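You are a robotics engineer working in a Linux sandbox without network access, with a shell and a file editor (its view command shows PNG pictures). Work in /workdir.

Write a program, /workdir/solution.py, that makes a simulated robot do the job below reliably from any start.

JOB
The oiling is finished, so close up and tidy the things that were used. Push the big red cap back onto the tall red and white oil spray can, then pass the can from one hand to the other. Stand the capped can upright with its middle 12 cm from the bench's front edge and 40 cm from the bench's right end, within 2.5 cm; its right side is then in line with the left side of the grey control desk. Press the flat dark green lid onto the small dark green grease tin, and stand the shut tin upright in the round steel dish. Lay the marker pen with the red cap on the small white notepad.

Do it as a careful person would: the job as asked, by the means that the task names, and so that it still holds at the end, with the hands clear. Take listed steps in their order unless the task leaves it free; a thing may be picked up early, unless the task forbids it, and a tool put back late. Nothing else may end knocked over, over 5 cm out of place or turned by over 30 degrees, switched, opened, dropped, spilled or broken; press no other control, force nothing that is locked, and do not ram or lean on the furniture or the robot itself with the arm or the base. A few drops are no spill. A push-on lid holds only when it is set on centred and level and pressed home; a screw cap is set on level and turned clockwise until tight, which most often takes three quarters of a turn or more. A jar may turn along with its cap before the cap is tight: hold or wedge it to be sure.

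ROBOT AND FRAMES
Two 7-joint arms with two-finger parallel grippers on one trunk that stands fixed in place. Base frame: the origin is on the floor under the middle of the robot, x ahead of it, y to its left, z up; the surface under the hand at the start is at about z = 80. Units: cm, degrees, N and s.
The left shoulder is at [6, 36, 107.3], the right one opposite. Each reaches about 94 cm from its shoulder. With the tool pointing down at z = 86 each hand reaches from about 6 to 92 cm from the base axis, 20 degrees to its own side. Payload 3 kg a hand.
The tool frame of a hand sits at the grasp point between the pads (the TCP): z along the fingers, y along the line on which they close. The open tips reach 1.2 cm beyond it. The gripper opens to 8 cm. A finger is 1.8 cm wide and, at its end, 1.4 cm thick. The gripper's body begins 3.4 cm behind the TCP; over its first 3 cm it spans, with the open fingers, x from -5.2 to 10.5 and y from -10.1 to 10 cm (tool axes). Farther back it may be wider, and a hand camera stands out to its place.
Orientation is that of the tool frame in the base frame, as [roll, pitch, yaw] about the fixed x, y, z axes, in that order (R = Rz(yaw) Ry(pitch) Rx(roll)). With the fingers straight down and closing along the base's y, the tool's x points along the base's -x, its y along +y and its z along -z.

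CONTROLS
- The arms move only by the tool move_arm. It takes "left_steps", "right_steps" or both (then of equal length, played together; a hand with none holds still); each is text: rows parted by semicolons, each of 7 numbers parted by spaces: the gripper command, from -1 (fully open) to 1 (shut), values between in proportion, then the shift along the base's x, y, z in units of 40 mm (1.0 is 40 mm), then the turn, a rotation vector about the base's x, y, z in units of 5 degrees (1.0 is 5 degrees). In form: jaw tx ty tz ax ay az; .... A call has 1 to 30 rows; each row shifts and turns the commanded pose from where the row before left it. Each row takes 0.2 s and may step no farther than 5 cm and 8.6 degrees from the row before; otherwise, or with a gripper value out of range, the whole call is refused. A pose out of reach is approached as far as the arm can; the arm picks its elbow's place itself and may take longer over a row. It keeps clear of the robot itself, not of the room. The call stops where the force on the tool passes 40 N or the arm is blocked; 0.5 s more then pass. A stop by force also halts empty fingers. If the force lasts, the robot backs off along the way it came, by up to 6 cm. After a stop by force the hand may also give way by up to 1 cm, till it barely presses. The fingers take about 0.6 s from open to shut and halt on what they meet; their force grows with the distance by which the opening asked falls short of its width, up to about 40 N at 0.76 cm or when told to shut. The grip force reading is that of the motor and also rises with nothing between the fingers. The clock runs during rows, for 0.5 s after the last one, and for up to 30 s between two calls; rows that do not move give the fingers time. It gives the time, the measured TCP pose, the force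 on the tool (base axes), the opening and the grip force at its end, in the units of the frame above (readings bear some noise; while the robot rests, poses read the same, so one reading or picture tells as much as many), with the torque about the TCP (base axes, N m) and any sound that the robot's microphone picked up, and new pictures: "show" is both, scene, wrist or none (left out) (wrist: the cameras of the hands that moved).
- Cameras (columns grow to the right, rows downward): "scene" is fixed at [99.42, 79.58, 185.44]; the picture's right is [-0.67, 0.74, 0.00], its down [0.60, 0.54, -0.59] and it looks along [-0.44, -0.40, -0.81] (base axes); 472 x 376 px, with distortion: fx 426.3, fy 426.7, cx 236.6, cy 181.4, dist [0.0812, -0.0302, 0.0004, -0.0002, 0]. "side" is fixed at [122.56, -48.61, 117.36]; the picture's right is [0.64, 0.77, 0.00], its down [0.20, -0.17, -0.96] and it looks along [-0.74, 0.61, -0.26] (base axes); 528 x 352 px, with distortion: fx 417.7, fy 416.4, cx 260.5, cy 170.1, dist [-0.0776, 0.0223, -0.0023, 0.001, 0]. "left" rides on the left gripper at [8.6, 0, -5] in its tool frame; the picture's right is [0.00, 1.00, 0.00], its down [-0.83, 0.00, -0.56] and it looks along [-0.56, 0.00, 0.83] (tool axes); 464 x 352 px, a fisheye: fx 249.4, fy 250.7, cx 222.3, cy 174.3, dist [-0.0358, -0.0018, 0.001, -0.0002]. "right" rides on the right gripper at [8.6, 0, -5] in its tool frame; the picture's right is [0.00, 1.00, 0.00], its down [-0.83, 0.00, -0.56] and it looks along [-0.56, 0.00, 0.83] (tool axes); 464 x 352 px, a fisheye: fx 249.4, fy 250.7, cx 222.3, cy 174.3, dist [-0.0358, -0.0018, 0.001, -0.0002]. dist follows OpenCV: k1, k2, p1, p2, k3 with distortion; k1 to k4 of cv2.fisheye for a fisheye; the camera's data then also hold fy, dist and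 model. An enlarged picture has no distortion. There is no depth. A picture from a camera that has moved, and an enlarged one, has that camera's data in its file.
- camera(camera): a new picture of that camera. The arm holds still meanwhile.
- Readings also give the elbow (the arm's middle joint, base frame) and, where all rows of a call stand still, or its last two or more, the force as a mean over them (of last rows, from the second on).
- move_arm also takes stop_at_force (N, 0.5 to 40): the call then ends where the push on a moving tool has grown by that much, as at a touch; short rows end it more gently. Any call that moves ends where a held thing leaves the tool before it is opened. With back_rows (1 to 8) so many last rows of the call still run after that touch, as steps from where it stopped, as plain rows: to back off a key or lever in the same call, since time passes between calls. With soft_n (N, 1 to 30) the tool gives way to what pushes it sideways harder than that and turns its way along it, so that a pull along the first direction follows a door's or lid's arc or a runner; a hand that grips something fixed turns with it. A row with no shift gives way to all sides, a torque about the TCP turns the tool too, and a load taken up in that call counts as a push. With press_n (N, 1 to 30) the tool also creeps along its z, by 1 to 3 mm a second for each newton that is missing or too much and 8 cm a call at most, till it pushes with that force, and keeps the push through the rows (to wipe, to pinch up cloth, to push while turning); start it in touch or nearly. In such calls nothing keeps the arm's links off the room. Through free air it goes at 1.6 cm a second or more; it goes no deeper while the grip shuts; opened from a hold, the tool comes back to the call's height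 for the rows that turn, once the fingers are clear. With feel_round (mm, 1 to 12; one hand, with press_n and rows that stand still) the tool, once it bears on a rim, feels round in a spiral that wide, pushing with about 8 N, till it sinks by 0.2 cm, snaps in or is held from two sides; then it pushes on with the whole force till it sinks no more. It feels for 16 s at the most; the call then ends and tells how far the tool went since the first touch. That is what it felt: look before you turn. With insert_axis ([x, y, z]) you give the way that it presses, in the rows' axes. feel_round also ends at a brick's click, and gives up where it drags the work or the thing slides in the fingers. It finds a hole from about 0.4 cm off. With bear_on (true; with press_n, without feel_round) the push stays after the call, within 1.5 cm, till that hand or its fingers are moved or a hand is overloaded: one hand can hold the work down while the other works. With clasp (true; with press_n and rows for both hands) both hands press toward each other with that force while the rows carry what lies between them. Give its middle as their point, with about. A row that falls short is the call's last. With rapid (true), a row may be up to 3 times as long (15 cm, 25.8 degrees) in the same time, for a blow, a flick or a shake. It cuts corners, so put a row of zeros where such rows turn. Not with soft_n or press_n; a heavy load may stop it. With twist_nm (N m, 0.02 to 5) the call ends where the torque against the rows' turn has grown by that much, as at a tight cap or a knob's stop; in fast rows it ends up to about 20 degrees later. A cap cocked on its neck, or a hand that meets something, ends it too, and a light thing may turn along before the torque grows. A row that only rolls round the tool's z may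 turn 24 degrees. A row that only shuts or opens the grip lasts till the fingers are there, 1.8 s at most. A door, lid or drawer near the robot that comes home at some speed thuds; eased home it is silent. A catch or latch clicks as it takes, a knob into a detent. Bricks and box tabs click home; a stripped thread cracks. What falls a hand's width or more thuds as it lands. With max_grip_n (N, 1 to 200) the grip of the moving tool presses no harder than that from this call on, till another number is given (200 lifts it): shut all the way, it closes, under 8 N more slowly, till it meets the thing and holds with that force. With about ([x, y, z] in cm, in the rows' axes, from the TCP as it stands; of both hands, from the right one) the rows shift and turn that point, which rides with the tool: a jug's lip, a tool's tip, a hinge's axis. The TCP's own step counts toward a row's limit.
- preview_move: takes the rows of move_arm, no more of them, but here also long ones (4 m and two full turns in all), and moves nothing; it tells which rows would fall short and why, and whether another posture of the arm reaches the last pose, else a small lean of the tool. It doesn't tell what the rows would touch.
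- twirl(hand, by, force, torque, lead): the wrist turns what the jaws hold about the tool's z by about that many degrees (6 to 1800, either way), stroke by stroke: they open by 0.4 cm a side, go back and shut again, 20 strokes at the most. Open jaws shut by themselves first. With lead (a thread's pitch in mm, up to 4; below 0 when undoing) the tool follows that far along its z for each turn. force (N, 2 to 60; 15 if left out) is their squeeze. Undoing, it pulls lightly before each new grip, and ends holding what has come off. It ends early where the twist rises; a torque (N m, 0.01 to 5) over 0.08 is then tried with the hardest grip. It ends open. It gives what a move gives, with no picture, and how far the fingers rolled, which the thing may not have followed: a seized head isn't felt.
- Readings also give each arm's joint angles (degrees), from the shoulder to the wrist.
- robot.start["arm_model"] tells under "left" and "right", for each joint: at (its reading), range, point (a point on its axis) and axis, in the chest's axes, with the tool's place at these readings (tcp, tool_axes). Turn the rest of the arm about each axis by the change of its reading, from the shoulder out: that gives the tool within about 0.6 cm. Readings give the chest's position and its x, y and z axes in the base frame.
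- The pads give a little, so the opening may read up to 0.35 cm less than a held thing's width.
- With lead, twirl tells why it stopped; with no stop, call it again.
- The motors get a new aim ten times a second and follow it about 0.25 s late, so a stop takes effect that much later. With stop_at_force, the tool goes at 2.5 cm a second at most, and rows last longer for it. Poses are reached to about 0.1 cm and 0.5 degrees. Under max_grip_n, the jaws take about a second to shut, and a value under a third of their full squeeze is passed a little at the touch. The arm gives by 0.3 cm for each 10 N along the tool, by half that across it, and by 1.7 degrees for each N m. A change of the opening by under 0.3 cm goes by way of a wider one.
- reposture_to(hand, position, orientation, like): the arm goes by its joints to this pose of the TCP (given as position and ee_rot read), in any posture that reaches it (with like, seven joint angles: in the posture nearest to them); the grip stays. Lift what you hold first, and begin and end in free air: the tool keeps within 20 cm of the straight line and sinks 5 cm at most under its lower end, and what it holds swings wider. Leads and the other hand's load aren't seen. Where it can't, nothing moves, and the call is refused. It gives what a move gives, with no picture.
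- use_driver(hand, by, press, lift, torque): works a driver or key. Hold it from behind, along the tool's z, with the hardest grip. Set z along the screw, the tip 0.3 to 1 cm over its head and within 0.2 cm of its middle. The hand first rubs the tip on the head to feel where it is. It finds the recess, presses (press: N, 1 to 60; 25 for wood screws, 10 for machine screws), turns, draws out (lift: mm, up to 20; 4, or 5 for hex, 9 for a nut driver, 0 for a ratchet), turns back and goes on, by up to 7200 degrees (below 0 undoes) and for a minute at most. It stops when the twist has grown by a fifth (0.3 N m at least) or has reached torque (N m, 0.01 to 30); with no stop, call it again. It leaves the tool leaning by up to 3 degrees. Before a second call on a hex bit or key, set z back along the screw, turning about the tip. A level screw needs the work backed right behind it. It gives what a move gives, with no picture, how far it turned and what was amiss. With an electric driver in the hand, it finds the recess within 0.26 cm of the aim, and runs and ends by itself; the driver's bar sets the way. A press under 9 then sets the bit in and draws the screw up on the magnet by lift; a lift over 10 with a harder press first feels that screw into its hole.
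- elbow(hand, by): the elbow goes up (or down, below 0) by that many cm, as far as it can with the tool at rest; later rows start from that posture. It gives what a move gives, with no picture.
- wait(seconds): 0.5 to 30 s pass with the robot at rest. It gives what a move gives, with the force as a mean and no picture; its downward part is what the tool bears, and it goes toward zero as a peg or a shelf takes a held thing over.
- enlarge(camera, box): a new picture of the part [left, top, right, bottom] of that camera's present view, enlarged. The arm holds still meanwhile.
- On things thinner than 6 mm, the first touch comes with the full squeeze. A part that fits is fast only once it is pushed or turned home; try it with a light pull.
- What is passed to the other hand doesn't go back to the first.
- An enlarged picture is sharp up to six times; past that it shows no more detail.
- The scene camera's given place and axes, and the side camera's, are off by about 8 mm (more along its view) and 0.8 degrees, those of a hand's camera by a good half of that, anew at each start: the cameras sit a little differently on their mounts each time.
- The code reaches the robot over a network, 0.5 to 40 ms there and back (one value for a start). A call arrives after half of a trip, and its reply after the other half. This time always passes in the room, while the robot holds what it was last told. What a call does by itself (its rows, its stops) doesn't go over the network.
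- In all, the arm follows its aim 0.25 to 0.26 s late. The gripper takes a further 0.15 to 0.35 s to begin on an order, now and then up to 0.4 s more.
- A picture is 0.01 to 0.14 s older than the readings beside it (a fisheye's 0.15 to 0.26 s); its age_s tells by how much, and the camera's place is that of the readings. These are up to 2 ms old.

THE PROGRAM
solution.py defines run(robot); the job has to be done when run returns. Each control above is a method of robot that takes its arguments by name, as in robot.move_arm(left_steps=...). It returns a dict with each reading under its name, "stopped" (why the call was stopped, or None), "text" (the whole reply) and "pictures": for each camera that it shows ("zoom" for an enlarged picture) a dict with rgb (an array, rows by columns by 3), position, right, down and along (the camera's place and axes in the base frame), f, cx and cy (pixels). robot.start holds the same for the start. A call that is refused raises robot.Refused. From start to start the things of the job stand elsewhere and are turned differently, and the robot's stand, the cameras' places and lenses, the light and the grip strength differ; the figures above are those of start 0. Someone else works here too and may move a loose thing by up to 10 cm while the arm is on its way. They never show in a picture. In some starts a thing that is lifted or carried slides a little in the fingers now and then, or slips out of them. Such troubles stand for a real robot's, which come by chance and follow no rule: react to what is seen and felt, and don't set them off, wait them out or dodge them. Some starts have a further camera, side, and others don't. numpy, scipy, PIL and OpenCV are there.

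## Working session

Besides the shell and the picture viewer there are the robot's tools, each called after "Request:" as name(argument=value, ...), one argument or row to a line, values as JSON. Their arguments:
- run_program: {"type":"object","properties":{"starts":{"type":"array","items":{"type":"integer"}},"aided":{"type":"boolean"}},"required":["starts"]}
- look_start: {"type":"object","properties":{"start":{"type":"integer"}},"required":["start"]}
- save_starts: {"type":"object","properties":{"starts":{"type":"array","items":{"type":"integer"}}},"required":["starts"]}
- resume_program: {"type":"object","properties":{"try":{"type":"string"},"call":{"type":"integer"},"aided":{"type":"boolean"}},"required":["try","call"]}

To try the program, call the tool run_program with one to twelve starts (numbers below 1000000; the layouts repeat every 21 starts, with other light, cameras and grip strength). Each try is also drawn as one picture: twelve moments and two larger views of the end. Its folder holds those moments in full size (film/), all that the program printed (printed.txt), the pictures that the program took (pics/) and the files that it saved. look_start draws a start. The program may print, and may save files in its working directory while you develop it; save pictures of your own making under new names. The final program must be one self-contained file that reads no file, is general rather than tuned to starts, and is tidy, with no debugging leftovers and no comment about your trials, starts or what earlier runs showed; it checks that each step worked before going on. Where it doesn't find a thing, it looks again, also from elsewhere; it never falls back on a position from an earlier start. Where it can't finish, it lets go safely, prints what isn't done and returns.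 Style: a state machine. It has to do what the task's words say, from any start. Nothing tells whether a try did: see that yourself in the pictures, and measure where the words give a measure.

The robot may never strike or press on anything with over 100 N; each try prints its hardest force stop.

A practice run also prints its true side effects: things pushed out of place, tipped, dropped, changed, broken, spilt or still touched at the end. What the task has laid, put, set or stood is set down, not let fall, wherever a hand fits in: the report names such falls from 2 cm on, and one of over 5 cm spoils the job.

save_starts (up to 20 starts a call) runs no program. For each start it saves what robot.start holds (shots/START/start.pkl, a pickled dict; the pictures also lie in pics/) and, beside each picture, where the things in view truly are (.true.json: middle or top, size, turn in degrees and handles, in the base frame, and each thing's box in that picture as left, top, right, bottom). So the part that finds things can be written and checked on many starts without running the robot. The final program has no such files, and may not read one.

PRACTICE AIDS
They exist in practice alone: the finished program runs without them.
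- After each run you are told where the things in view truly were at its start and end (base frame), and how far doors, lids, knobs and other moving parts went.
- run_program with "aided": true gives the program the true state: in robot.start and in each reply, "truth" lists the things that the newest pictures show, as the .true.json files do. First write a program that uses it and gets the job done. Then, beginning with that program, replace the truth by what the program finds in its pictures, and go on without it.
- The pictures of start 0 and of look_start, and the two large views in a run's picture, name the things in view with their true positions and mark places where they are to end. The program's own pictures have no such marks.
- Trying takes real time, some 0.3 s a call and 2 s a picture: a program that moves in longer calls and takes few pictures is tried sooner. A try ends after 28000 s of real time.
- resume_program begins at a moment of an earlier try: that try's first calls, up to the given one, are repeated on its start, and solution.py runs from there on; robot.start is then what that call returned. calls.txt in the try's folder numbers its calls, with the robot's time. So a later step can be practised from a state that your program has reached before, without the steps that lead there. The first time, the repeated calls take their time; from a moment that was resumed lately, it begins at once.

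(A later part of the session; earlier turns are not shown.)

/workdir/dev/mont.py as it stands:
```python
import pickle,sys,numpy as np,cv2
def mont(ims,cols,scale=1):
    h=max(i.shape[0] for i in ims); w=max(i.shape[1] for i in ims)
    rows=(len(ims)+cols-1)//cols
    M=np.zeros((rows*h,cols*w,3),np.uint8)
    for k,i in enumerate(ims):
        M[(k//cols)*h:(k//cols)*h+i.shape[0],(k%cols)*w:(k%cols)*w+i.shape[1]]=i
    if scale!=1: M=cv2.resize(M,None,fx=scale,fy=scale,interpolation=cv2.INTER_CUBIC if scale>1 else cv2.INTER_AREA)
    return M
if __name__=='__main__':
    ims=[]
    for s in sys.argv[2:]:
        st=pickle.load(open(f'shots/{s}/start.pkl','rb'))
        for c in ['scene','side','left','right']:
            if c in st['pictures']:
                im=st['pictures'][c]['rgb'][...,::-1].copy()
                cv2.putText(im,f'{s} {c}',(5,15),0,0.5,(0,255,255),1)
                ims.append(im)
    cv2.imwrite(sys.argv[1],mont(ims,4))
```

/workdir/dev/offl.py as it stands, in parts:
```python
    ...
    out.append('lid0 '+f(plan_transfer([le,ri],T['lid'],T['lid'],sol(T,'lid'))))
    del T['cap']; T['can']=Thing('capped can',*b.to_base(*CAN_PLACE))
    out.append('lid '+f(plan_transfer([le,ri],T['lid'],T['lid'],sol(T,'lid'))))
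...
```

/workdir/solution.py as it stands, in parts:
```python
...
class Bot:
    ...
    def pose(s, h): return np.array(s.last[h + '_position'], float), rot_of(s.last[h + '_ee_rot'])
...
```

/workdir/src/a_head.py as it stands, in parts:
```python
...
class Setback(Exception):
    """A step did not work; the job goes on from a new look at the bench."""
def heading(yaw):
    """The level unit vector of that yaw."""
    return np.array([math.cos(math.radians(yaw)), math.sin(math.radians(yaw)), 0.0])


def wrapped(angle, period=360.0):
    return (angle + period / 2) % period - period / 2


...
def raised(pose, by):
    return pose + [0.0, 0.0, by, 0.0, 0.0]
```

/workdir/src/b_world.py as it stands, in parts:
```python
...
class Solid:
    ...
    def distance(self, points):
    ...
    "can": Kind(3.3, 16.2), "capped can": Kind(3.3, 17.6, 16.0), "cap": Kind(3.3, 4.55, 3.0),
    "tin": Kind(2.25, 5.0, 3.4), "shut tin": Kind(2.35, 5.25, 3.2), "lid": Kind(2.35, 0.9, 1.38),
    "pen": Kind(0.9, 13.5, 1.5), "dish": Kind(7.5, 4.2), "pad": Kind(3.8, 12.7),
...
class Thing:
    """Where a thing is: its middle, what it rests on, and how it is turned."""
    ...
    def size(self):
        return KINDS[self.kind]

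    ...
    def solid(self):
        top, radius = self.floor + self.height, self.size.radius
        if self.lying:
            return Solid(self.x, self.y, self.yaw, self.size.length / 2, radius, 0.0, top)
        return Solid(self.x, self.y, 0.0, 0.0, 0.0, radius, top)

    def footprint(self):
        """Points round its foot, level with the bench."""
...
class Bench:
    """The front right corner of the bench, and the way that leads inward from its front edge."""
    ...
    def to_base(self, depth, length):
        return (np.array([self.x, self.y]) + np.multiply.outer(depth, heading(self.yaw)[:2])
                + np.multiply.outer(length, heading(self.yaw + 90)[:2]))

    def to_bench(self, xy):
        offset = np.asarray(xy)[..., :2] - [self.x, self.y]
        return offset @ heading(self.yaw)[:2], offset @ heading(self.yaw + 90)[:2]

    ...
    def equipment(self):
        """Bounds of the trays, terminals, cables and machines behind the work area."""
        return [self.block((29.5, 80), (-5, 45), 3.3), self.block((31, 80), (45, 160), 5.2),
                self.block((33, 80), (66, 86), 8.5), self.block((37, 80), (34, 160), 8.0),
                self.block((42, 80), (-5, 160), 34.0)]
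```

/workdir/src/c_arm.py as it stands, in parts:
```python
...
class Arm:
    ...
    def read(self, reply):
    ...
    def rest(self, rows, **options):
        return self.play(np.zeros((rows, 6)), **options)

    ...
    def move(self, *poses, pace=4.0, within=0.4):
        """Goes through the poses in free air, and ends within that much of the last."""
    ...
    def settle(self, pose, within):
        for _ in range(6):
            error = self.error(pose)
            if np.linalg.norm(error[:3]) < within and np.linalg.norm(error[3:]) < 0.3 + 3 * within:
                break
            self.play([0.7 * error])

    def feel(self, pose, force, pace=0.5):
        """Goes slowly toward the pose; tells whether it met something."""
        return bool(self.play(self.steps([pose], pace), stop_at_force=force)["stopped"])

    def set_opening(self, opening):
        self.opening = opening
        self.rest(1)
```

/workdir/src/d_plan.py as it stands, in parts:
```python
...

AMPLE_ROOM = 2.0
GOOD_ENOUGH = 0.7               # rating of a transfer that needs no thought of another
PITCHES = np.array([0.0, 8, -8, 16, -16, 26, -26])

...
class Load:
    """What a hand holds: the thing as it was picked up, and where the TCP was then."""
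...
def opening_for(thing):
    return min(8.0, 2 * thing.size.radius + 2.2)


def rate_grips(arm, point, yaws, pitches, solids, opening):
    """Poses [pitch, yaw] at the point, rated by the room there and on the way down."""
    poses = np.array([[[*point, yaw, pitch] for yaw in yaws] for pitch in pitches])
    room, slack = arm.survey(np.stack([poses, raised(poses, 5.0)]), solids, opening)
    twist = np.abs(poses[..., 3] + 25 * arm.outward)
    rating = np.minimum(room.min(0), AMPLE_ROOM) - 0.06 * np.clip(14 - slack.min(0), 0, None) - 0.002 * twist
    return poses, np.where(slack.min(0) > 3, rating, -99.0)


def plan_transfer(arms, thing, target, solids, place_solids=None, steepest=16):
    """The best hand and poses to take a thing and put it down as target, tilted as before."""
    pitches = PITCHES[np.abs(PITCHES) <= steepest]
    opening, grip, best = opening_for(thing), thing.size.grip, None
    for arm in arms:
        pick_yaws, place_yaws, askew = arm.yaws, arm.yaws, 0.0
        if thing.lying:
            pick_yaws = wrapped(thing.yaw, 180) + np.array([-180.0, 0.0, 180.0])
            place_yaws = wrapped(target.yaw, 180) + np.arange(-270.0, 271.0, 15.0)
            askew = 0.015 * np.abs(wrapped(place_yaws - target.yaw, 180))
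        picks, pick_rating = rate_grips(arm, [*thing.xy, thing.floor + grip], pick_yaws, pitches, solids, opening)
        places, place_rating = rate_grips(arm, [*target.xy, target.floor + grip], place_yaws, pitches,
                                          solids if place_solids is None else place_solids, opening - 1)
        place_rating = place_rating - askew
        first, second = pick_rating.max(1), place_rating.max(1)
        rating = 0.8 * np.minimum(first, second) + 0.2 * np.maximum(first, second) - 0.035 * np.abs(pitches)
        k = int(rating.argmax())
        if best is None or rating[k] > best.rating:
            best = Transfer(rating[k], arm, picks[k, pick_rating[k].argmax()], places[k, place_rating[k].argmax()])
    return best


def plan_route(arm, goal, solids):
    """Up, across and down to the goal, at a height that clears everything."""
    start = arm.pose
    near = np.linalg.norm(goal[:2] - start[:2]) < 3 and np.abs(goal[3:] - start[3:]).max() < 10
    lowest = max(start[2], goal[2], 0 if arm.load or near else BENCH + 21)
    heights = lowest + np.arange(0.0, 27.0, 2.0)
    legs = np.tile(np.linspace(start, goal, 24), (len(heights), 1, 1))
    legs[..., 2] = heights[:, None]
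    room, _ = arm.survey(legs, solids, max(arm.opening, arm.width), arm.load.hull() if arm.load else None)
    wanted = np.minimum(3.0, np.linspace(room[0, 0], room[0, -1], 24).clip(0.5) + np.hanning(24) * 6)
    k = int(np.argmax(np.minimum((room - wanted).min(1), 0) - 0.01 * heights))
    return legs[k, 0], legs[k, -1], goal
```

```bash
cd /workdir; python3 - <<'E'
s=open('src/d_plan.py').read()
s=s.replace('''    rating = np.minimum(room.min(0), AMPLE_ROOM) - 0.06 * np.clip(14 - slack.min(0), 0, None) - 0.002 * twist
    return poses, np.where(slack.min(0) > 3, rating, -99.0)
''','''    return poses, rate(room.min(0), slack.min(0)) - 0.001 * twist
''')
s=s.replace('''def rate_grips(''','''def rate(room, slack):
    """About the room in cm, less for joints near their stops; more than 1 cm counts for little."""
    rating = np.minimum(room, 1) + 0.25 * np.clip(room - 1, 0, 2) - 0.05 * np.clip(14 - slack, 0, None)
    return np.where(slack > 3, rating, -99.0)


def rate_grips(''')
s=s.replace('''AMPLE_ROOM = 2.0
GOOD_ENOUGH = 0.7               # rating of a transfer that needs no thought of another
''','''GOOD_RATING = 0.6
LEAST_RATING = -0.8
SIDE_GRIP = 7.8                 # how far over its foot the can is taken from the side
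''')
s=s.replace('0.035 * np.abs(pitches)','0.025 * np.abs(pitches)').replace('askew = 0.015','askew = 0.008')
s=s.replace('''def plan_route(''','''def plan_side_grip(arm, xy, solids):
    """The rating and pose of the best grip from the side on a can that stands at xy."""
    yaws = np.arange(-130.0, -49.0, 10.0)
    poses = np.array([[[*(xy + back * heading(yaw)[:2]), BENCH + SIDE_GRIP, yaw, 90.0] for yaw in yaws]
                      for back in (0.5, 7.0)])
    room, slack = arm.survey(poses, solids)
    rating = rate(room.min(0), slack.min(0)) - 0.004 * np.abs(yaws + 90)
    return rating.max(), poses[0, rating.argmax()]


def plan_route(''')
open('src/d_plan.py','w').write(s)
E
cat > src/g_job.py <<'E'
# ------------------------------------------------------------------ the job

NAMES = ("can", "cap", "tin", "lid", "pen", "pad", "dish")
MOST_SETBACKS = 12


class Job:
    """A state machine: each state is a method that returns the next one."""

    def __init__(self, robot):
        self.robot = robot
        self.left, self.right = self.arms = Arm(robot, "left"), Arm(robot, "right")
        self.bench = None
        self.things = {}
        self.passed = False
        self.room_made = set()

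    def run(self):
        state, setbacks = self.survey, 0
        while state:
            try:
                state = state()
            except (Setback, self.robot.Refused) as trouble:
                print(f"{state.__name__}: {trouble}")
                setbacks += 1
                state = self.recover if setbacks <= MOST_SETBACKS else None

    # ---- what is known

    def solids(self, *without):
        return [thing.solid() for name, thing in self.things.items() if name not in without] + self.bench.equipment()

    def target(self, name):
        """The thing as it is to end."""
        thing = self.things[name]
        if name == "can":
            return Thing("capped can", *self.bench.to_base(*CAN_PLACE))
        base = self.things[BASE_OF[name]]
        return thing.at(base.xy, yaw=base.yaw, floor=base.floor + SEAT_OF[name])

    def is_placed(self, name):
        thing = self.things[name]
        return thing.gap(self.target(name).xy) < {"can": 1.5, "tin": 2.5, "pen": 2.5}[name]

    def plan(self, name, thing=None, solids=None):
        """The transfer that takes the thing to its target."""
        solids = solids or self.solids
        arms = {"cap": [self.left], "can": [self.right]}.get(name, self.arms)
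        steepest = {"lid": 0, "cap": 8, "tin": 16}.get(name, 26)
        return plan_transfer(arms, thing or self.things[name], self.target(name), solids(name),
                             solids(name, BASE_OF.get(name)), steepest)

    # ---- states

    def survey(self):
        self.look_round()
        return self.decide

    def decide(self):
        if self.things["can"].kind == "can" or not self.passed:
            for name in ("tin", "lid", "pen"):
                if name not in self.room_made:
                    return self.make_room
        if self.things["can"].kind == "can":
            return self.cap_can
        if not self.passed:
            return self.pass_can
        if not self.is_placed("can"):
            return self.stand_can
        if self.things["tin"].kind == "tin":
            return self.shut_tin
        if not self.is_placed("tin"):
            return self.stow_tin
        if not self.is_placed("pen"):
            return self.lay_pen
        return self.review

    def make_room(self):
        """Moves aside what the can, once it stands in its place, would hem in."""
        for name in ("tin", "lid", "pen"):
            if name not in self.room_made:
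                rating = self.prospect(name, self.things[name])
                if rating < GOOD_RATING:
                    self.shift(name, rating + 0.3)
                self.room_made.add(name)
        return self.decide

    def cap_can(self):
        arm = self.pick("cap", lambda: self.plan("cap"))
        place = self.bring(arm, "cap", 4.0)
        arm.move(raised(place, 3.0), within=0.15)
        arm.feel(place, 4.0)
        if not self.press(arm, place, (10, 20, 30)):
            raise Setback("the cap did not snap onto the can")
        del self.things["cap"]
        self.things["can"] = can = self.things["can"].at(arm.position, kind="capped can")
        arm.load = Load("can", can, arm.pose, arm.width)
        return self.pass_can

    def pass_can(self):
        left, right = self.arms
        target = self.target("can")
        if not left.load:
            self.pick("can", lambda: plan_transfer([left], self.things["can"], target, self.solids("can"), None, 0))
        _, grip = plan_side_grip(right, target.xy, self.solids("can"))
        lift, back = 3.0, np.r_[heading(grip[3]), 0, 0]
        self.travel(left, np.array([*target.xy, left.load.pose[2] + lift, grip[3], left.pose[4]]), 0.15)
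        right.opening = 8.0
        self.travel(right, raised(grip + 14 * back, lift + 3))
        self.note("offer", right)
        right.move(raised(grip + 6 * back, lift), within=0.15)
        right.feel(raised(grip, lift), 5.0)
        self.close(right, "can", target, grip)
        self.note("both", right)
        self.let_go(left, 8.0)
        self.passed = True
        left.move(raised(left.pose, 5.0))
        self.park(left)
        return self.stand_can

    def stand_can(self):
        arm, target = self.right, self.target("can")
        if not arm.load:
            self.pick("can", lambda: self.plan("can"))
            self.set_down(arm, self.bring(arm, "can", 2.0), target)
            return self.decide
        grip = arm.load.pose
        if not arm.feel(raised(grip, -1.0), 3.0):
            raise Setback("the can did not meet the bench")
        self.let_go(arm, 8.0)
        self.things["can"] = target
        away = raised(grip, 0.5) + 7 * np.r_[heading(grip[3]), 0, 0]
        arm.move(away, pace=1.5)
        self.note("stood", arm)
        arm.move(raised(away + 8 * np.r_[heading(grip[3]), 0, 0], 14))
        return self.decide

    def shut_tin(self):
        arm = self.pick("lid", lambda: self.plan("lid"))
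        place = self.bring(arm, "lid", 7.0)
        place = self.align_lid(arm, place)
        arm.feel(raised(place, -0.3), 3.0, pace=0.1)
        if not self.press(arm, place, (6, 12, 22)):
            raise Setback("the lid did not snap onto the tin")
        del self.things["lid"]
        self.things["tin"] = replace(self.things["tin"], kind="shut tin")
        self.let_go(arm, 7.0)
        arm.move(raised(arm.pose, 5.0))
        return self.decide

    def stow_tin(self):
        arm = self.pick("tin", lambda: self.plan("tin"))
        self.set_down(arm, self.bring(arm, "tin", 6.0), self.target("tin"))
        return self.decide

    def lay_pen(self):
        arm = self.pick("pen", lambda: self.plan("pen"))
        self.set_down(arm, self.bring(arm, "pen", 7.0), self.target("pen"))
        return self.decide

    def review(self):
        self.look_round()
        for arm in self.arms:
            self.park(arm)
        return None

    def recover(self):
        return None

    # ---- making room

    def prospect(self, name, thing):
        """How well the thing could be handled there, once the can stands in its place."""
        can = self.target("can")

        def solids(*without):
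            return self.solids("can", "cap", *without) + [can.solid()]

        rating = min(self.plan(name, thing, solids).rating,
                     plan_side_grip(self.right, can.xy, [thing.solid()])[0],
                     can.solid().distance(thing.footprint()).min() - 1.0)
        if name == "tin":
            lid = Thing("lid", thing.x, thing.y, floor=BENCH + SEAT_OF["lid"])
            rating = min(rating, plan_transfer(self.arms, lid, lid, solids("tin", "lid"), None, 0).rating)
        return rating

    def free_spots(self, name):
        """The thing at places where it is well apart from all else, the handiest first."""
        thing, can = self.things[name], self.target("can")
        solids = self.solids(name) + [can.solid()]
        spots = [thing.at(self.bench.to_base(depth, length), yaw=self.bench.yaw + yaw, floor=BENCH)
                 for depth in np.arange(5.0, 25.0, 3.0) for length in np.arange(8.0, 98.0, 3.0)
                 for yaw in ((0, 90) if thing.lying else (0,))]
        spots = [spot for spot in spots if self.bench.to_bench(spot.footprint())[0].min() > 2.5
                 and min(solid.distance(spot.footprint()).min() for solid in solids) > 3.0]
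        return sorted(spots, key=lambda spot: spot.gap(thing.xy) + 4 * max(0.0, 18 - spot.gap(can.xy)))

    def shift(self, name, least):
        """Takes the thing to a free spot, if there is one that is rated over the least."""
        def plan(spot):
            return plan_transfer(self.arms, self.things[name], spot, self.solids(name), None, 26)

        best = None
        for spot in self.free_spots(name)[:60]:
            rating = self.prospect(name, spot)
            if rating > least and plan(spot).rating > max(LEAST_RATING, plan(self.things[name]).rating - 0.5):
                best, least = spot, rating
                if rating > GOOD_RATING + 0.3:
                    break
        if best:
            arm = self.pick(name, lambda: plan(best))
            place = plan_place(arm, best, self.solids(name))
            self.travel(arm, raised(place, 2.0))
            self.set_down(arm, place, best)

    # ---- handling

    def travel(self, arm, goal, within=0.4):
        other = self.left if arm is self.right else self.right
        if not other.load:
            self.park(other)
        route = plan_route(arm, goal, self.solids(arm.load and arm.load.name))
        arm.move(*route, within=within)

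    def park(self, arm):
        if np.linalg.norm(arm.position - arm.home[:3]) > 3:
            arm.move(*plan_route(arm, arm.home, self.solids()))

    def pick(self, name, plan):
        """Goes over the thing, finds it anew and grips it; returns the arm that holds it."""
        for _ in range(4):
            transfer, before = plan(), self.things[name]
            if transfer.rating < LEAST_RATING:
                raise Setback(f"no hand gets at the {name}")
            arm, grip = transfer.arm, transfer.pick
            over = max(before.height - before.size.grip, 0.0) + 2.4
            arm.opening = opening_for(before)
            self.travel(arm, raised(grip, over + 3.5))
            thing = self.look_again(arm, name)
            turned = wrapped(thing.yaw - before.yaw, 180) if thing.lying else 0.0
            if thing.gap(before.xy) < 1.2 and abs(turned) < 12:
                break
        else:
            raise Setback(f"the {name} does not keep still")
        grip = np.array([*thing.xy, grip[2], grip[3] + turned, grip[4]])
        arm.move(raised(grip, over), within=0.12)
        if arm.feel(grip, 5.0) and arm.position[2] > grip[2] + 0.5:
            raise Setback(f"the hand met something on its way to the {name}")
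        arm.settle(grip, 0.12)
        self.close(arm, name, thing, arm.pose)
        return arm

    def close(self, arm, name, thing, pose):
        arm.set_opening(0.0)
        if abs(arm.width - 2 * thing.size.radius) > 0.5:
            raise Setback(f"the fingers missed the {name}")
        arm.load = Load(name, thing, pose, arm.width)

    def bring(self, arm, name, height):
        """Carries the thing to that height over its target; returns the pose that puts it there."""
        for _ in range(4):
            target = self.target(name)
            place = plan_place(arm, target, self.solids(name, BASE_OF.get(name)))
            self.travel(arm, raised(place, height))
            if name in BASE_OF:
                self.look_again(arm, BASE_OF[name])
            if self.target(name).gap(target.xy) < 1.2:
                place[:2] += self.target(name).xy - target.xy
                return place
        raise Setback(f"the place for the {name} does not keep still")

    def press(self, arm, place, forces):
        """Presses down ever harder; tells whether the thing snapped home."""
        for force in forces:
            reply = arm.rest(8, press_n=force, insert_axis=[0, 0, -1])
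            if "snap" in str(reply.get("heard")):
                return True
        return False

    def set_down(self, arm, place, target):
        name, thing = arm.load.name, arm.load.thing
        arm.move(raised(place, 2.0), within=0.25)
        if not arm.feel(raised(place, -1.0), 3.0):
            raise Setback(f"the {name} met nothing to rest on")
        yaw = thing.yaw + arm.pose[3] - arm.load.pose[3]
        self.let_go(arm, opening_for(thing) - (thing.size.radius < 3))
        self.things[name] = target.at(arm.position, yaw=yaw)
        arm.move(raised(arm.pose, thing.height - thing.size.grip + 5.0), pace=2.0)

    def let_go(self, arm, opening):
        arm.load = None
        arm.set_opening(opening)


BASE_OF = {"cap": "can", "lid": "tin", "tin": "dish", "pen": "pad"}
SEAT_OF = {"cap": 13.05, "lid": 4.35, "tin": DISH_FLOOR, "pen": PAD_THICKNESS}


def run(robot):
    Job(robot).run()
E
python3 - <<'E'
s=open('/workdir/src/d_plan.py').read()
s=s.replace('''def plan_side_grip(''','''def plan_place(arm, target, solids):
    """The best pose in which the arm puts down what it holds as target."""
    load = arm.load
    yaws, askew = arm.yaws, 0.0
    if target.lying:
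        yaws = wrapped(target.yaw, 180) + np.arange(-270.0, 271.0, 15.0)
        askew = 0.008 * np.abs(wrapped(yaws - target.yaw, 180))
    point = [*target.xy, load.pose[2] + target.floor - load.thing.floor]
    poses, rating = rate_grips(arm, point, yaws, load.pose[4:], solids, opening_for(load.thing) - 1)
    rating = rating[0] - askew - 0.001 * np.abs(yaws - arm.pose[3])
    if rating.max() < LEAST_RATING:
        raise Setback(f"the {arm.side} hand does not get to the place for the {load.name}")
    return poses[0, rating.argmax()]


def plan_side_grip(''')
s=s.replace("thing.floor + grip]","thing.floor + grip]")
open('/workdir/src/d_plan.py','w').write(s)
E
cat > dev/hook_aided.py <<'E'


# ======================= development only =======================
import pickle
TN={'penetrating oil can':'can','lid':'cap','grease tin':'tin','grease tin lid':'lid','marker pen':'pen','pad of test records':'pad','steel parts dish':'dish','front of the bench':'bench'}
LOG=[]; TRUTH={}; CALLS=[]
class Spy:
    def __init__(s,r): s.r=r; s.start=r.start; s.Refused=r.Refused; s.last=r.start; s.n=0; s.note(r.start); s.tag=''
    def note(s,rep):
        s.seen={TN[t['name']]:t for t in rep.get('truth') or [] if t['name'] in TN}; TRUTH.update(s.seen)
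    def move_arm(s,**k):
        rep=s.r.move_arm(**k); s.last=rep; s.n+=1
        h='left' if 'left_steps' in k else 'right'
        opt={a:b for a,b in k.items() if 'steps' not in a}
        CALLS.append('%d t%.1f %s n%d %s -> %s %s w%.2f F%s T%s j%s %s %s'%(s.n,rep['t'],h,k[h+'_steps'].count(';')+1,opt,rep[h+'_position'],rep[h+'_ee_rot'],rep[h+'_gripper_width'],rep.get(h+'_mean force',rep[h+'_wrist_force']),rep[h+'_wrist_torque'],np.round(rep[h+'_joint angles']).astype(int).tolist(),rep['stopped'] or '',{a:b for a,b in rep.items() if a not in s.start and 'mean' not in a and a not in('truth','stops so far') and 'joints allow' not in a} or ''))
        return rep
    def enlarge(s,**k):
        rep=s.r.enlarge(**k); s.note(rep); s.n+=1
        p=dict(rep['pictures']['zoom']); p['rgb']=cv2.imencode('.png',p['rgb'])[1]
        LOG.append(dict(n=s.n,tag=s.tag,cam=k['camera'],box=k['box'],pic=p,truth=s.seen,last={a:b for a,b in s.last.items() if a not in('pictures','truth','text')}))
        CALLS.append('%d pic %s %s'%(s.n,k['camera'],s.tag))
        return rep
    def camera(s,**k):
        rep=s.r.camera(**k); s.note(rep); s.n+=1; CALLS.append('%d cam %s'%(s.n,k['camera'])); return rep
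def dump():
    pickle.dump(LOG,open('log.pkl','wb')); open('trace.txt','w').write('\n'.join(CALLS))
class AidedJob(Job):
    def snap(s,arm,tag,box=(100,10,345,235)):
        s.robot.tag=tag; s.robot.enlarge(camera=arm.side,box=list(box))
        for n,t in s.robot.seen.items():
            if n=='bench': s.bench=Bench(t['top'][0]-14.2,t['top'][1]-80,0); continue
            if any(a.load and a.load.name==n for a in s.arms): continue
            c=t['centre']
            if n=='cap' and c[2]>90: s.things.pop(n,None); continue
            if n=='lid' and c[2]>84: s.things.pop(n,None); continue
            old=s.things.get(n)
            new=Thing(old.kind if old else n,c[0],c[1],t['yaw'],n in('pen','pad'),old.floor if old else BENCH)
            if old and old.gap(c)>0.7: print('MOVED',n,old.xy.round(1),c,'at',tag,'call',s.robot.n)
            if t['tilt']>5 and n!='pen': print('TILT',n,t['tilt'],tag)
            s.things[n]=new
    def note(s,tag,arm):
        s.snap(arm,tag)
        if tag=='both':
            s.robot.camera(camera='scene')
    def look_round(s):
        for arm,ps in ((s.right,[(61,-36,114,0,24),(61,-14,113,15,22)]),(s.left,[(61,36,114,0,24),(60,12,113,-15,20)])):
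            other=s.left if arm is s.right else s.right
            if s.bench: s.park(other)
            for p in ps:
                p=np.array(p,float); arm.opening=8.0
                if s.bench: s.travel(arm,p)
                else: arm.move(p)
                s.snap(arm,'survey')
                if abs(p[1])>30 and not s.passed: s.snap(arm,'fing',(90,200,355,351))
        s.things={n:t for n,t in s.things.items()}
    def look_again(s,arm,name):
        s.snap(arm,('again ' if not arm.load else 'base ')+name)
        if name not in s.robot.seen: print('not seen',name)
        return s.things[name]
    def align_lid(s,arm,place):
        arm.move(raised(place,1.6),within=0.1); s.snap(arm,'align',(120,130,330,340))
        place=place.copy(); place[:2]=arm.position[:2]+np.array(TRUTH['tin']['centre'][:2])-TRUTH['lid']['centre'][:2]
        arm.move(raised(place,0.9),within=0.05); s.snap(arm,'align2',(120,130,330,340))
        return place
def run(robot):
    try:
        j=AidedJob(Spy(robot)); j.run()
    finally: dump()
E
cat > build.sh <<'E'
#!/bin/bash
cd /workdir; cat src/*.py $1 > solution.py; python3 -c "import ast;ast.parse(open('solution.py').read())"
E
chmod +x build.sh; ./build.sh dev/hook_aided.py; python3 dev/offl.py | head -21
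```

```text
 0 cap  1.1 l  -75/ -30 p  0 | lid0  1.1 r   30/  30 p  0 | lid  0.2 l  -45/ -45 p  8 | on  1.5 l  -15/ -15 p  0 | tin  1.4 l   -0/ -30 p  0 | pen  0.9 r   90/  87 p  0 1.8
 1 cap  1.1 l  -75/ -30 p  0 | lid0  0.7 r  -45/ -75 p  8 | lid -0.3 r  165/ 165 p -8 | on  0.5 l -150/-150 p  0 | tin  0.9 r  225/  30 p -8 | pen  1.0 r   90/  71 p  0 1.4
 2 cap  1.5 l  -15/ -30 p  0 | lid0  0.8 r   60/  60 p -8 | lid -0.0 l  -45/ -45 p  8 | on  1.5 l  -15/ -15 p  0 | tin  1.2 l  -15/ -75 p  0 | pen  1.0 r   90/  69 p  0 1.6
 3 cap  1.1 l  -75/ -30 p  0 | lid0  1.0 r   60/  60 p  0 | lid -0.3 r  165/ 165 p -8 | on  1.4 l   -0/  -0 p  0 | tin  1.2 l   -0/ -30 p  0 | pen  1.1 r   79/  28 p  0 1.4
 4 cap  1.1 l  -75/ -30 p  0 | lid0  0.6 r   45/  45 p-16 | lid -0.4 r  -45/ -45 p 16 | on  1.4 l  -30/ -30 p  0 | tin  1.2 l  -30/ -60 p  0 | pen  0.6 r   90/ -34 p  0 1.6
 5 cap  1.1 l  -75/ -30 p  0 | lid0  1.1 r   30/  30 p  0 | lid -0.3 r   30/  30 p 16 | on  1.3 l   -0/ -15 p  0 | tin  1.2 l   -0/ -30 p  0 | pen  1.1 r   84/ 202 p  0 1.4
 6 cap  1.1 l  -45/ -30 p  0 | lid0  1.2 r   15/  15 p  0 | lid  0.1 l  -45/ -45 p  8 | on  1.5 r   15/  15 p  0 | tin  1.4 l   15/ -30 p  0 | pen  1.0 r   90/ 205 p  0 1.7
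 7 cap  1.5 l  -15/ -30 p  0 | lid0  1.1 r   30/  30 p  0 | lid -0.3 r   30/  30 p 16 | on  1.3 l   -0/ -15 p  0 | tin  1.2 l   -0/ -30 p  0 | pen  0.7 r   80/  30 p  0 1.7
 8 cap  1.5 l  -15/ -30 p  0 | lid0  1.0 r   45/  60 p  0 | lid  0.2 l  -45/ -45 p  8 | on  1.5 l  -15/ -15 p  0 | tin  1.3 l   -0/ -30 p  0 | pen  1.3 r  -25/  10 p  0 1.6
 9 cap  1.1 l  -60/ -30 p  0 | lid0  1.1 r   30/  30 p  0 | lid -0.3 r   30/  30 p 16 | on  1.3 l   -0/  -0 p  0 | tin  1.2 l   -0/ -30 p  0 | pen  1.2 r  105/  48 p  0 1.3
10 cap  1.1 l  -90/ -30 p  0 | lid0  0.4 l  -60/ -75 p  8 | lid -0.0 l  -45/ -45 p  8 | on  1.1 r   60/  60 p  0 | tin  1.2 l  -15/ -30 p  0 | pen  1.1 r  -59/  46 p  0 1.5
11 cap  1.1 l  -75/ -30 p  0 | lid0  1.1 r   45/  45 p  0 | lid -0.4 r  -45/ -45 p  8 | on -99.0 l  -30/ -30 p  0 | tin  0.6 l -195/ -15 p 16 | pen  1.2 r   97/  42 p  0 1.2
12 cap  1.5 l  -15/ -30 p  0 | lid0  0.8 l  -60/ -75 p  0 | lid -0.1 l  -60/ -45 p  8 | on -0.3 r  135/ 135 p  0 | tin  0.7 l   -0/ -30 p-16 | pen  0.7 r    2/ -77 p 16 1.1
13 cap  1.5 l  -15/ -30 p  0 | lid0  1.2 l   -0/  -0 p  0 | lid  0.1 l   30/  30 p  8 | on  0.7 l  -90/ -90 p  0 | tin  0.9 l  -90/ -30 p -8 | pen  1.0 r   90/  20 p  0 1.1
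14 cap  1.1 l  -75/ -30 p  0 | lid0  0.7 l  -45/ -75 p  8 | lid  0.1 l  -45/ -45 p  8 | on  0.2 l -150/-150 p  0 | tin  0.9 l -135/ -30 p -8 | pen  1.0 r   90/ -60 p  0 1.5
15 cap  1.4 l  -15/ -30 p  0 | lid0  1.3 l   -0/  -0 p  0 | lid -0.3 r   30/  30 p 16 | on  1.5 l   -0/  -0 p  0 | tin  1.3 l   -0/ -30 p  0 | pen  1.1 r  106/  12 p  0 1.5
16 cap  1.1 l  -45/ -30 p  0 | lid0  1.2 r    0/   0 p  0 | lid -0.3 r  165/ 165 p -8 | on  1.5 l  -30/ -30 p  0 | tin  1.5 l  -15/ -30 p  0 | pen -0.2 r   90/   7 p  0 1.5
17 cap  1.1 l  -60/ -30 p  0 | lid0  1.1 r   30/  30 p  0 | lid -0.3 r   30/  30 p 16 | on  1.4 l   -0/ -15 p  0 | tin  1.2 l   -0/ -30 p  0 | pen  1.1 r  111/  74 p  0 1.2
18 cap  1.2 l  -30/ -30 p -8 | lid0  1.1 r   30/  30 p  0 | lid -0.5 r  -60/ -60 p 16 | on  1.5 l  -15/ -15 p  0 | tin  1.3 l   -0/ -30 p  0 | pen  1.2 r   51/  90 p  0 1.3
19 cap  1.0 l -195/ -30 p  0 | lid0  1.2 l   -0/  -0 p  0 | lid  0.1 l   30/  30 p  8 | on  0.9 l  -75/ -75 p  0 | tin  1.1 l  -75/ -30 p -8 | pen  1.2 r   71/  51 p  0 1.6
20 cap  1.3 l  -30/ -30 p  0 | lid0  1.1 l  -15/ -15 p  0 | lid  0.1 l  -45/ -45 p  8 | on  1.5 l   -0/  -0 p  0 | tin  1.2 l   -0/ -30 p  0 | pen  1.1 r   79/ 227 p  0 1.6
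```

Request:
run_program(
  starts=[0],
  aided=true,
)

```text
start 0: the program ran to its end; ended at 222 s after 132 calls; force stops 0; side effects: none; picture: runs/008_start0/film.png
truly, at the start (base frame, cm): penetrating oil can middle [66.2, 23.0, 88.1], turned -90.0 degrees; front of the bench top [58.2, 35.0, 80.0], turned -90.0 degrees; grease tin middle [68.1, 5.5, 82.5], turned 39.0 degrees; parts dish top [52.3, 11.7, 81.4], turned -176.0 degrees; marker pen middle [68.0, -21.0, 80.9], turned -90.0 degrees; pad of test records middle [55.6, -15.9, 80.4], turned 87.0 degrees; grease tin lid middle [67.0, -7.0, 80.5], turned -90.0 degrees; end cap middle [81.7, -15.6, 82.9], turned -90.0 degrees; end cap middle [81.5, -20.6, 82.9], turned -50.0 degrees; steel parts dish middle [52.3, 11.7, 82.1], turned -176.0 degrees; end cap middle [81.7, -25.6, 82.9], turned -10.0 degrees; finished cylinder middle [81.7, -15.6, 81.5], turned -90.0 degrees; tray of finished cylinders middle [79.2, -20.5, 80.6], turned -90.0 degrees; finished cylinder middle [81.5, -20.6, 81.5], turned -50.0 degrees; lid middle [65.0, 35.0, 82.3], turned -90.0 degrees; finished cylinder middle [81.7, -25.6, 81.5], turned -10.0 degrees
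truly, at the end (base frame, cm): penetrating oil can middle [55.9, -5.0, 88.1], turned -152.0 degrees; front of the bench top [58.2, 35.0, 80.0], turned -90.0 degrees; grease tin middle [52.2, 11.8, 83.9], turned 23.0 degrees; parts dish top [52.3, 11.7, 81.4], turned -176.0 degrees; marker pen middle [55.4, -16.0, 81.7], turned -93.0 degrees; pad of test records middle [55.6, -15.9, 80.4], turned 87.0 degrees; grease tin lid middle [52.2, 11.8, 86.2], turned -138.0 degrees
truly, parts that move: upper coils slides from 0 (shut) to 8 (open) mm: 0 at the start, 0 to 0 on the way, 0 at the end; spring feeder slide slides from 0 (shut) to 66 (open) mm: 0 at the start, 0 to 0 on the way, 0 at the end
```

View /workdir/runs/008_start0/film.png

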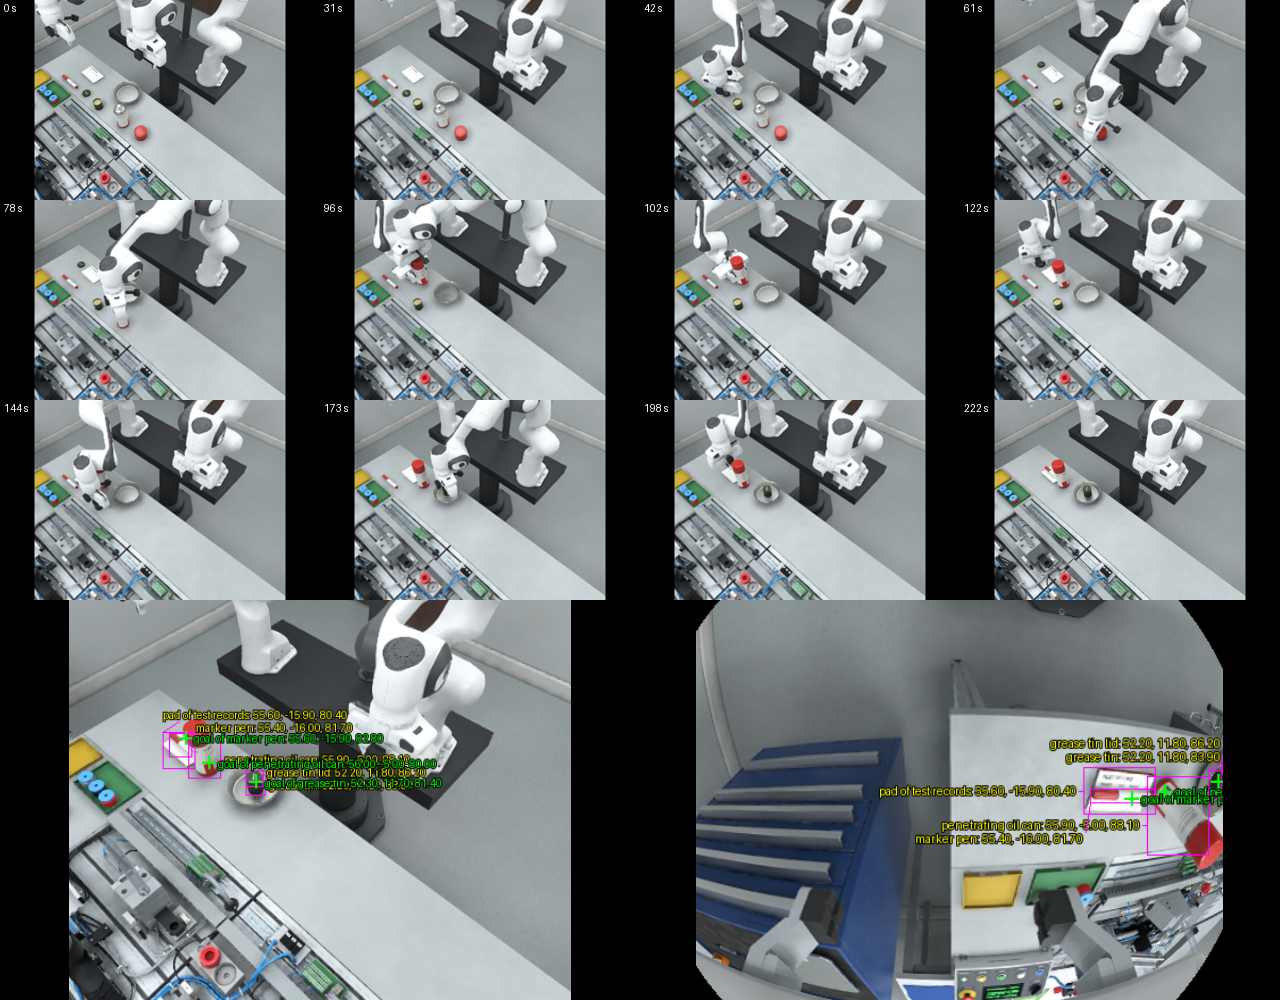

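```bash
cd /workdir; cat runs/008_start0/printed.txt; cut -c1-230 runs/008_start0/trace.txt | sed -n 26,100p | grep -v ' n1 {} ' 
```

```text
27 t50.8 right n3 {} -> [55.07, -27.87, 85.77] [-179.7, 0.1, -119.9] w5.85 F[-0.4, -0.1, -0.1] T[-0.03, -0.03, -0.01] j[-2, 13, 11, 138, -6, 28, -47]  
28 t55.8 right n19 {} -> [41.89, -45.93, 110.12] [179.9, 0.0, -180.0] w5.85 F[-0.51, -0.6, 0.07] T[0.01, 0.01, -0.02] j[-19, -33, 3, 146, 2, 67, -17]  
29 t60.2 left n19 {} -> [64.84, 34.81, 90.44] [-179.8, 0.2, 104.8] w7.99 F[-0.6, -0.9, -0.1] T[0.03, -0.04, 0.0] j[10, 20, -10, 118, 5, 42, -78]  
30 pic left again cap
33 t63.9 left n8 {'stop_at_force': 5.0} -> [65.24, 35.05, 83.2] [179.9, -0.1, 104.9] w7.99 F[0.2, 0.3, 0.1] T[0.0, -0.06, -0.01] j[10, 29, -10, 118, 8, 34, -80]  
36 t71.0 left n20 {} -> [66.06, 23.04, 99.91] [179.9, 0.1, 149.7] w6.46 F[-0.8, -0.7, 1.4] T[0.0, -0.02, 0.03] j[20, 16, -9, 109, 3, 55, -20]  
37 pic left base can
39 t73.6 left n7 {'stop_at_force': 4.0} -> [66.3, 23.02, 96.16] [179.9, 0.1, 150.2] w6.46 F[0.0, 0.6, 1.2] T[-0.03, 0.03, -0.04] j[22, 19, -11, 111, 4, 51, -21]  
40 t75.8 left n8 {'press_n': 10, 'insert_axis': [0, 0, -1]} -> [66.33, 23.03, 96.11] [-180.0, 0.3, 150.2] w6.46 F[-1.49, 0.05, 8.65] T[-0.06, 0.08, -0.02] j[22, 19, -11, 111, 4, 51, -21]  
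41 t77.9 left n8 {'press_n': 20, 'insert_axis': [0, 0, -1]} -> [66.38, 23.03, 96.02] [-179.7, 0.6, 150.2] w6.47 F[-4.43, 0.29, 18.66] T[-0.15, 0.18, -0.06] j[22, 19, -10, 111, 5, 50, -21]  {'heard': 'snap'}
42 t82.8 left n21 {} -> [55.79, -5.26, 97.96] [179.7, 0.4, 90.2] w6.47 F[-0.8, -0.3, -2.0] T[0.02, -0.03, -0.03] j[34, 22, 7, 103, -3, 55, -48]  
44 t89.1 right n25 {} -> [55.89, -19.49, 93.69] [40.9, -89.8, -130.8] w7.97 F[0.2, -0.3, -0.1] T[-0.04, 0.02, 0.03] j[-16, 27, 12, 127, 82, 88, 27]  
45 pic right offer
46 t90.3 right n3 {} -> [56.1, -11.48, 90.97] [-115.6, -89.7, 25.4] w7.97 F[-0.2, 0.8, 0.6] T[0.01, -0.04, 0.0] j[-10, 31, 16, 125, 90, 81, 25]  
48 t94.1 right n13 {'stop_at_force': 5.0} -> [55.97, -5.48, 90.88] [-98.7, -89.8, 8.9] w7.97 F[0.3, -0.9, 0.1] T[0.0, 0.01, 0.02] j[-6, 33, 19, 123, 95, 76, 24]  
50 pic right both
51 cam scene
53 t97.8 left n2 {} -> [56.06, -4.82, 104.06] [179.8, 0.2, 89.7] w7.96 F[1.0, 0.0, 0.8] T[0.03, 0.01, 0.0] j[33, 18, 7, 99, -2, 63, -50]  
54 t102.2 left n19 {} -> [41.87, 45.74, 110.23] [-180.0, 0.2, -180.0] w7.96 F[-0.28, 0.87, 0.34] T[-0.01, 0.0, 0.02] j[2, -34, -15, 146, -9, 68, -7]  
55 t104.3 right n9 {'stop_at_force': 3.0} -> [55.96, -5.54, 88.04] [-97.5, -89.7, 7.6] w6.50 F[1.4, 1.2, 0.4] T[0.0, 0.0, -0.04] j[-6, 37, 19, 121, 94, 76, 22] stopped in row 8 (right hand): the force on the tool changed by as muc
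57 t106.9 right n5 {} -> [55.86, -12.35, 88.54] [100.3, -89.5, 169.9] w8.00 F[-0.2, -1.0, 0.4] T[-0.03, 0.02, 0.0] j[-11, 35, 15, 124, 88, 81, 22]  
58 pic right stood
59 t108.2 right n4 {} -> [56.34, -20.77, 102.39] [-120.6, -89.5, 30.5] w8.00 F[-0.2, 0.4, -0.5] T[0.01, 0.02, 0.02] j[-19, 15, 12, 129, 83, 91, 37]  
61 t115.6 right n30 {} -> [54.65, -28.06, 91.04] [-180.0, -0.2, -120.0] w6.88 F[-0.3, 0.0, 0.9] T[0.01, -0.03, -0.02] j[-6, 6, 15, 138, -3, 36, -49]  
63 pic right again lid
66 t119.4 right n5 {'stop_at_force': 5.0} -> [55.21, -27.78, 81.24] [180.0, -0.2, -120.0] w6.88 F[0.0, -0.4, -0.7] T[-0.04, -0.02, 0.0] j[-3, 21, 11, 137, -10, 23, -43]  
70 t129.3 right n30 {} -> [67.87, 5.45, 92.42] [179.8, 0.3, -179.8] w4.54 F[0.0, 0.2, -0.7] T[0.01, -0.03, 0.02] j[21, 46, 18, 74, -14, 62, 40]  
71 pic right base tin
72 t130.5 right n3 {} -> [68.17, 5.51, 87.58] [179.7, 0.4, -179.9] w4.54 F[0.8, 0.6, 0.5] T[-0.01, -0.02, -0.01] j[22, 50, 17, 74, -15, 58, 41]  
76 pic right align
84 pic right align2
85 t139.8 right n13 {'stop_at_force': 3.0} -> [68.11, 5.45, 86.35] [-179.6, 0.3, 179.9] w4.54 F[0.6, 0.0, 0.6] T[0.04, 0.01, 0.02] j[23, 51, 16, 74, -15, 57, 41] stopped in row 6 (right hand): the force on the tool changed by as m
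86 t141.9 right n8 {'press_n': 6, 'insert_axis': [0, 0, -1]} -> [68.14, 5.5, 86.33] [-179.8, 0.2, 180.0] w4.57 F[-1.25, -0.74, 5.59] T[0.09, 0.09, 0.03] j[22, 51, 16, 74, -15, 57, 41]  
87 t144.0 right n8 {'press_n': 12, 'insert_axis': [0, 0, -1]} -> [68.18, 5.56, 86.29] [179.8, 0.4, -180.0] w4.57 F[-2.06, -0.69, 11.08] T[0.16, 0.11, 0.05] j[22, 51, 16, 74, -15, 57, 41]  
88 t146.1 right n8 {'press_n': 22, 'insert_axis': [0, 0, -1]} -> [68.23, 5.5, 85.62] [-179.8, 0.8, 179.9] w4.57 F[-4.79, -2.99, 18.4] T[-0.04, 0.01, -0.03] j[23, 51, 16, 74, -15, 56, 41]  {'heard': 'snap'}
90 t149.1 right n2 {} -> [68.24, 5.48, 89.24] [-179.8, 0.3, 179.9] w6.97 F[-0.5, -1.0, 1.2] T[0.0, -0.02, 0.05] j[22, 48, 16, 74, -14, 60, 41]  
92 t155.5 right n23 {} -> [42.01, -45.97, 110.34] [-179.8, 0.3, -179.9] w6.97 F[-0.34, -0.63, 0.03] T[-0.03, -0.01, 0.03] j[-8, -33, -6, 146, -4, 67, -12]  
93 t160.5 left n21 {} -> [68.32, 5.38, 91.46] [179.9, 0.0, 179.9] w6.86 F[-0.5, 0.2, -0.3] T[0.01, -0.02, 0.02] j[22, 35, 6, 91, -4, 54, 28]  
94 pic left again tin
97 t164.4 left n9 {'stop_at_force': 5.0} -> [68.08, 5.0, 82.84] [-179.9, 0.0, 179.9] w6.86 F[-0.1, 0.7, 0.0] T[0.0, -0.03, 0.0] j[22, 43, 5, 92, -5, 45, 29]  
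```

```bash
cd /workdir; awk '{print}' runs/008_start0/trace.txt | sed -E 's/ T\[[^]]*\]//; s/ j\[[^]]*\]//' | cut -c1-130 | sed -n '61,69p;72,84p;88,99p'; python3 - <<'E'
import pickle,cv2,sys,glob
sys.path.insert(0,'dev')
from mont import mont
L=pickle.load(open('runs/008_start0/log.pkl','rb'))
ims=[]
for e in L:
    im=cv2.imdecode(e['pic']['rgb'],1)[...,::-1].copy(); cv2.putText(im,'%d %s %s'%(e['n'],e['cam'],e['tag']),(5,20),0,0.7,(0,255,255),2); ims.append(im)
ims.append(cv2.imread(glob.glob('runs/008_start0/pics/*scene.png')[-1]))
cv2.imwrite('dev/a.png',mont(ims,6,0.65))
E
```

```text
61 t115.6 right n30 {} -> [54.65, -28.06, 91.04] [-180.0, -0.2, -120.0] w6.88 F[-0.3, 0.0, 0.9]  
62 t116.3 right n1 {} -> [54.75, -27.97, 87.33] [-180.0, -0.2, -120.0] w6.88 F[-1.2, -0.1, -0.2]  
63 pic right again lid
64 t117.2 right n1 {} -> [55.04, -28.14, 83.81] [179.9, -0.2, -120.0] w6.88 F[-0.1, 0.6, -0.7]  
65 t117.9 right n1 {} -> [55.09, -28.06, 83.8] [-179.9, 0.2, -120.0] w6.88 F[0.3, 0.8, 0.9]  
66 t119.4 right n5 {'stop_at_force': 5.0} -> [55.21, -27.78, 81.24] [180.0, -0.2, -120.0] w6.88 F[0.0, -0.4, -0.7]  
67 t120.2 right n1 {} -> [55.22, -27.91, 81.27] [180.0, -0.2, -120.0] w6.88 F[0.4, 0.8, 0.3]  
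68 t120.9 right n1 {} -> [55.13, -28.01, 81.36] [-179.9, 0.3, -120.0] w6.88 F[-0.6, -0.1, -0.8]  
69 t122.5 right n1 {} -> [55.14, -28.01, 81.35] [-179.9, 0.3, -120.0] w4.57 F[0.03, 0.12, -0.19]  
72 t130.5 right n3 {} -> [68.17, 5.51, 87.58] [179.7, 0.4, -179.9] w4.54 F[0.8, 0.6, 0.5]  
73 t131.2 right n1 {} -> [68.18, 5.58, 87.37] [-179.9, 0.2, 179.7] w4.54 F[0.4, 0.9, -0.8]  
74 t131.9 right n1 {} -> [68.1, 5.48, 87.41] [-179.9, 0.3, 179.7] w4.54 F[-0.1, -0.3, -0.6]  
75 t132.8 right n1 {} -> [68.13, 5.45, 87.36] [-179.9, 0.3, -179.8] w4.54 F[0.3, 0.5, 0.3]  
76 pic right align
77 t133.6 right n1 {} -> [68.13, 5.4, 86.48] [-179.9, 0.3, -179.8] w4.54 F[0.4, 0.4, 0.7]  
78 t134.3 right n1 {} -> [68.12, 5.41, 86.58] [-179.9, 0.3, 179.7] w4.54 F[0.0, -0.1, -0.5]  
79 t135.1 right n1 {} -> [68.06, 5.49, 86.62] [-179.9, 0.3, -179.8] w4.54 F[-0.5, -0.2, -0.5]  
80 t135.8 right n1 {} -> [68.19, 5.47, 86.64] [-179.9, 0.3, -179.8] w4.54 F[0.2, 0.0, 0.7]  
81 t136.5 right n1 {} -> [68.17, 5.52, 86.65] [179.7, 0.3, 179.9] w4.54 F[-1.1, 0.4, -0.1]  
82 t137.2 right n1 {} -> [68.18, 5.49, 86.62] [179.7, 0.3, 179.9] w4.54 F[0.3, 0.6, 0.4]  
83 t137.9 right n1 {} -> [68.1, 5.42, 86.62] [179.7, 0.3, 179.9] w4.54 F[0.7, 0.2, 0.4]  
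84 pic right align2
88 t146.1 right n8 {'press_n': 22, 'insert_axis': [0, 0, -1]} -> [68.23, 5.5, 85.62] [-179.8, 0.8, 179.9] w4.57 F[-4.79, -2.99, 18
89 t148.1 right n1 {} -> [68.23, 5.48, 85.63] [-179.8, 0.8, 179.8] w6.97 F[0.05, -0.03, 0.08]  
90 t149.1 right n2 {} -> [68.24, 5.48, 89.24] [-179.8, 0.3, 179.9] w6.97 F[-0.5, -1.0, 1.2]  
91 t150.0 right n1 {} -> [68.25, 5.53, 90.57] [179.9, 0.7, 179.9] w6.97 F[0.3, 0.0, 0.1]  
92 t155.5 right n23 {} -> [42.01, -45.97, 110.34] [-179.8, 0.3, -179.9] w6.97 F[-0.34, -0.63, 0.03]  
93 t160.5 left n21 {} -> [68.32, 5.38, 91.46] [179.9, 0.0, 179.9] w6.86 F[-0.5, 0.2, -0.3]  
94 pic left again tin
95 t161.4 left n1 {} -> [68.35, 5.14, 87.75] [-179.9, 0.0, 179.9] w6.86 F[0.1, 0.5, -0.1]  
96 t162.1 left n1 {} -> [68.2, 4.99, 87.61] [-179.9, 0.0, 179.9] w6.86 F[0.1, 0.6, -0.1]  
97 t164.4 left n9 {'stop_at_force': 5.0} -> [68.08, 5.0, 82.84] [-179.9, 0.0, 179.9] w6.86 F[-0.1, 0.7, 0.0]  
98 t165.2 left n1 {} -> [68.26, 4.85, 83.13] [-179.9, -0.1, -179.6] w6.86 F[0.4, -0.4, 0.5]  
99 t165.9 left n1 {} -> [68.29, 5.02, 83.15] [-179.9, 0.0, 179.9] w6.86 F[0.9, 0.0, -0.6]  
```

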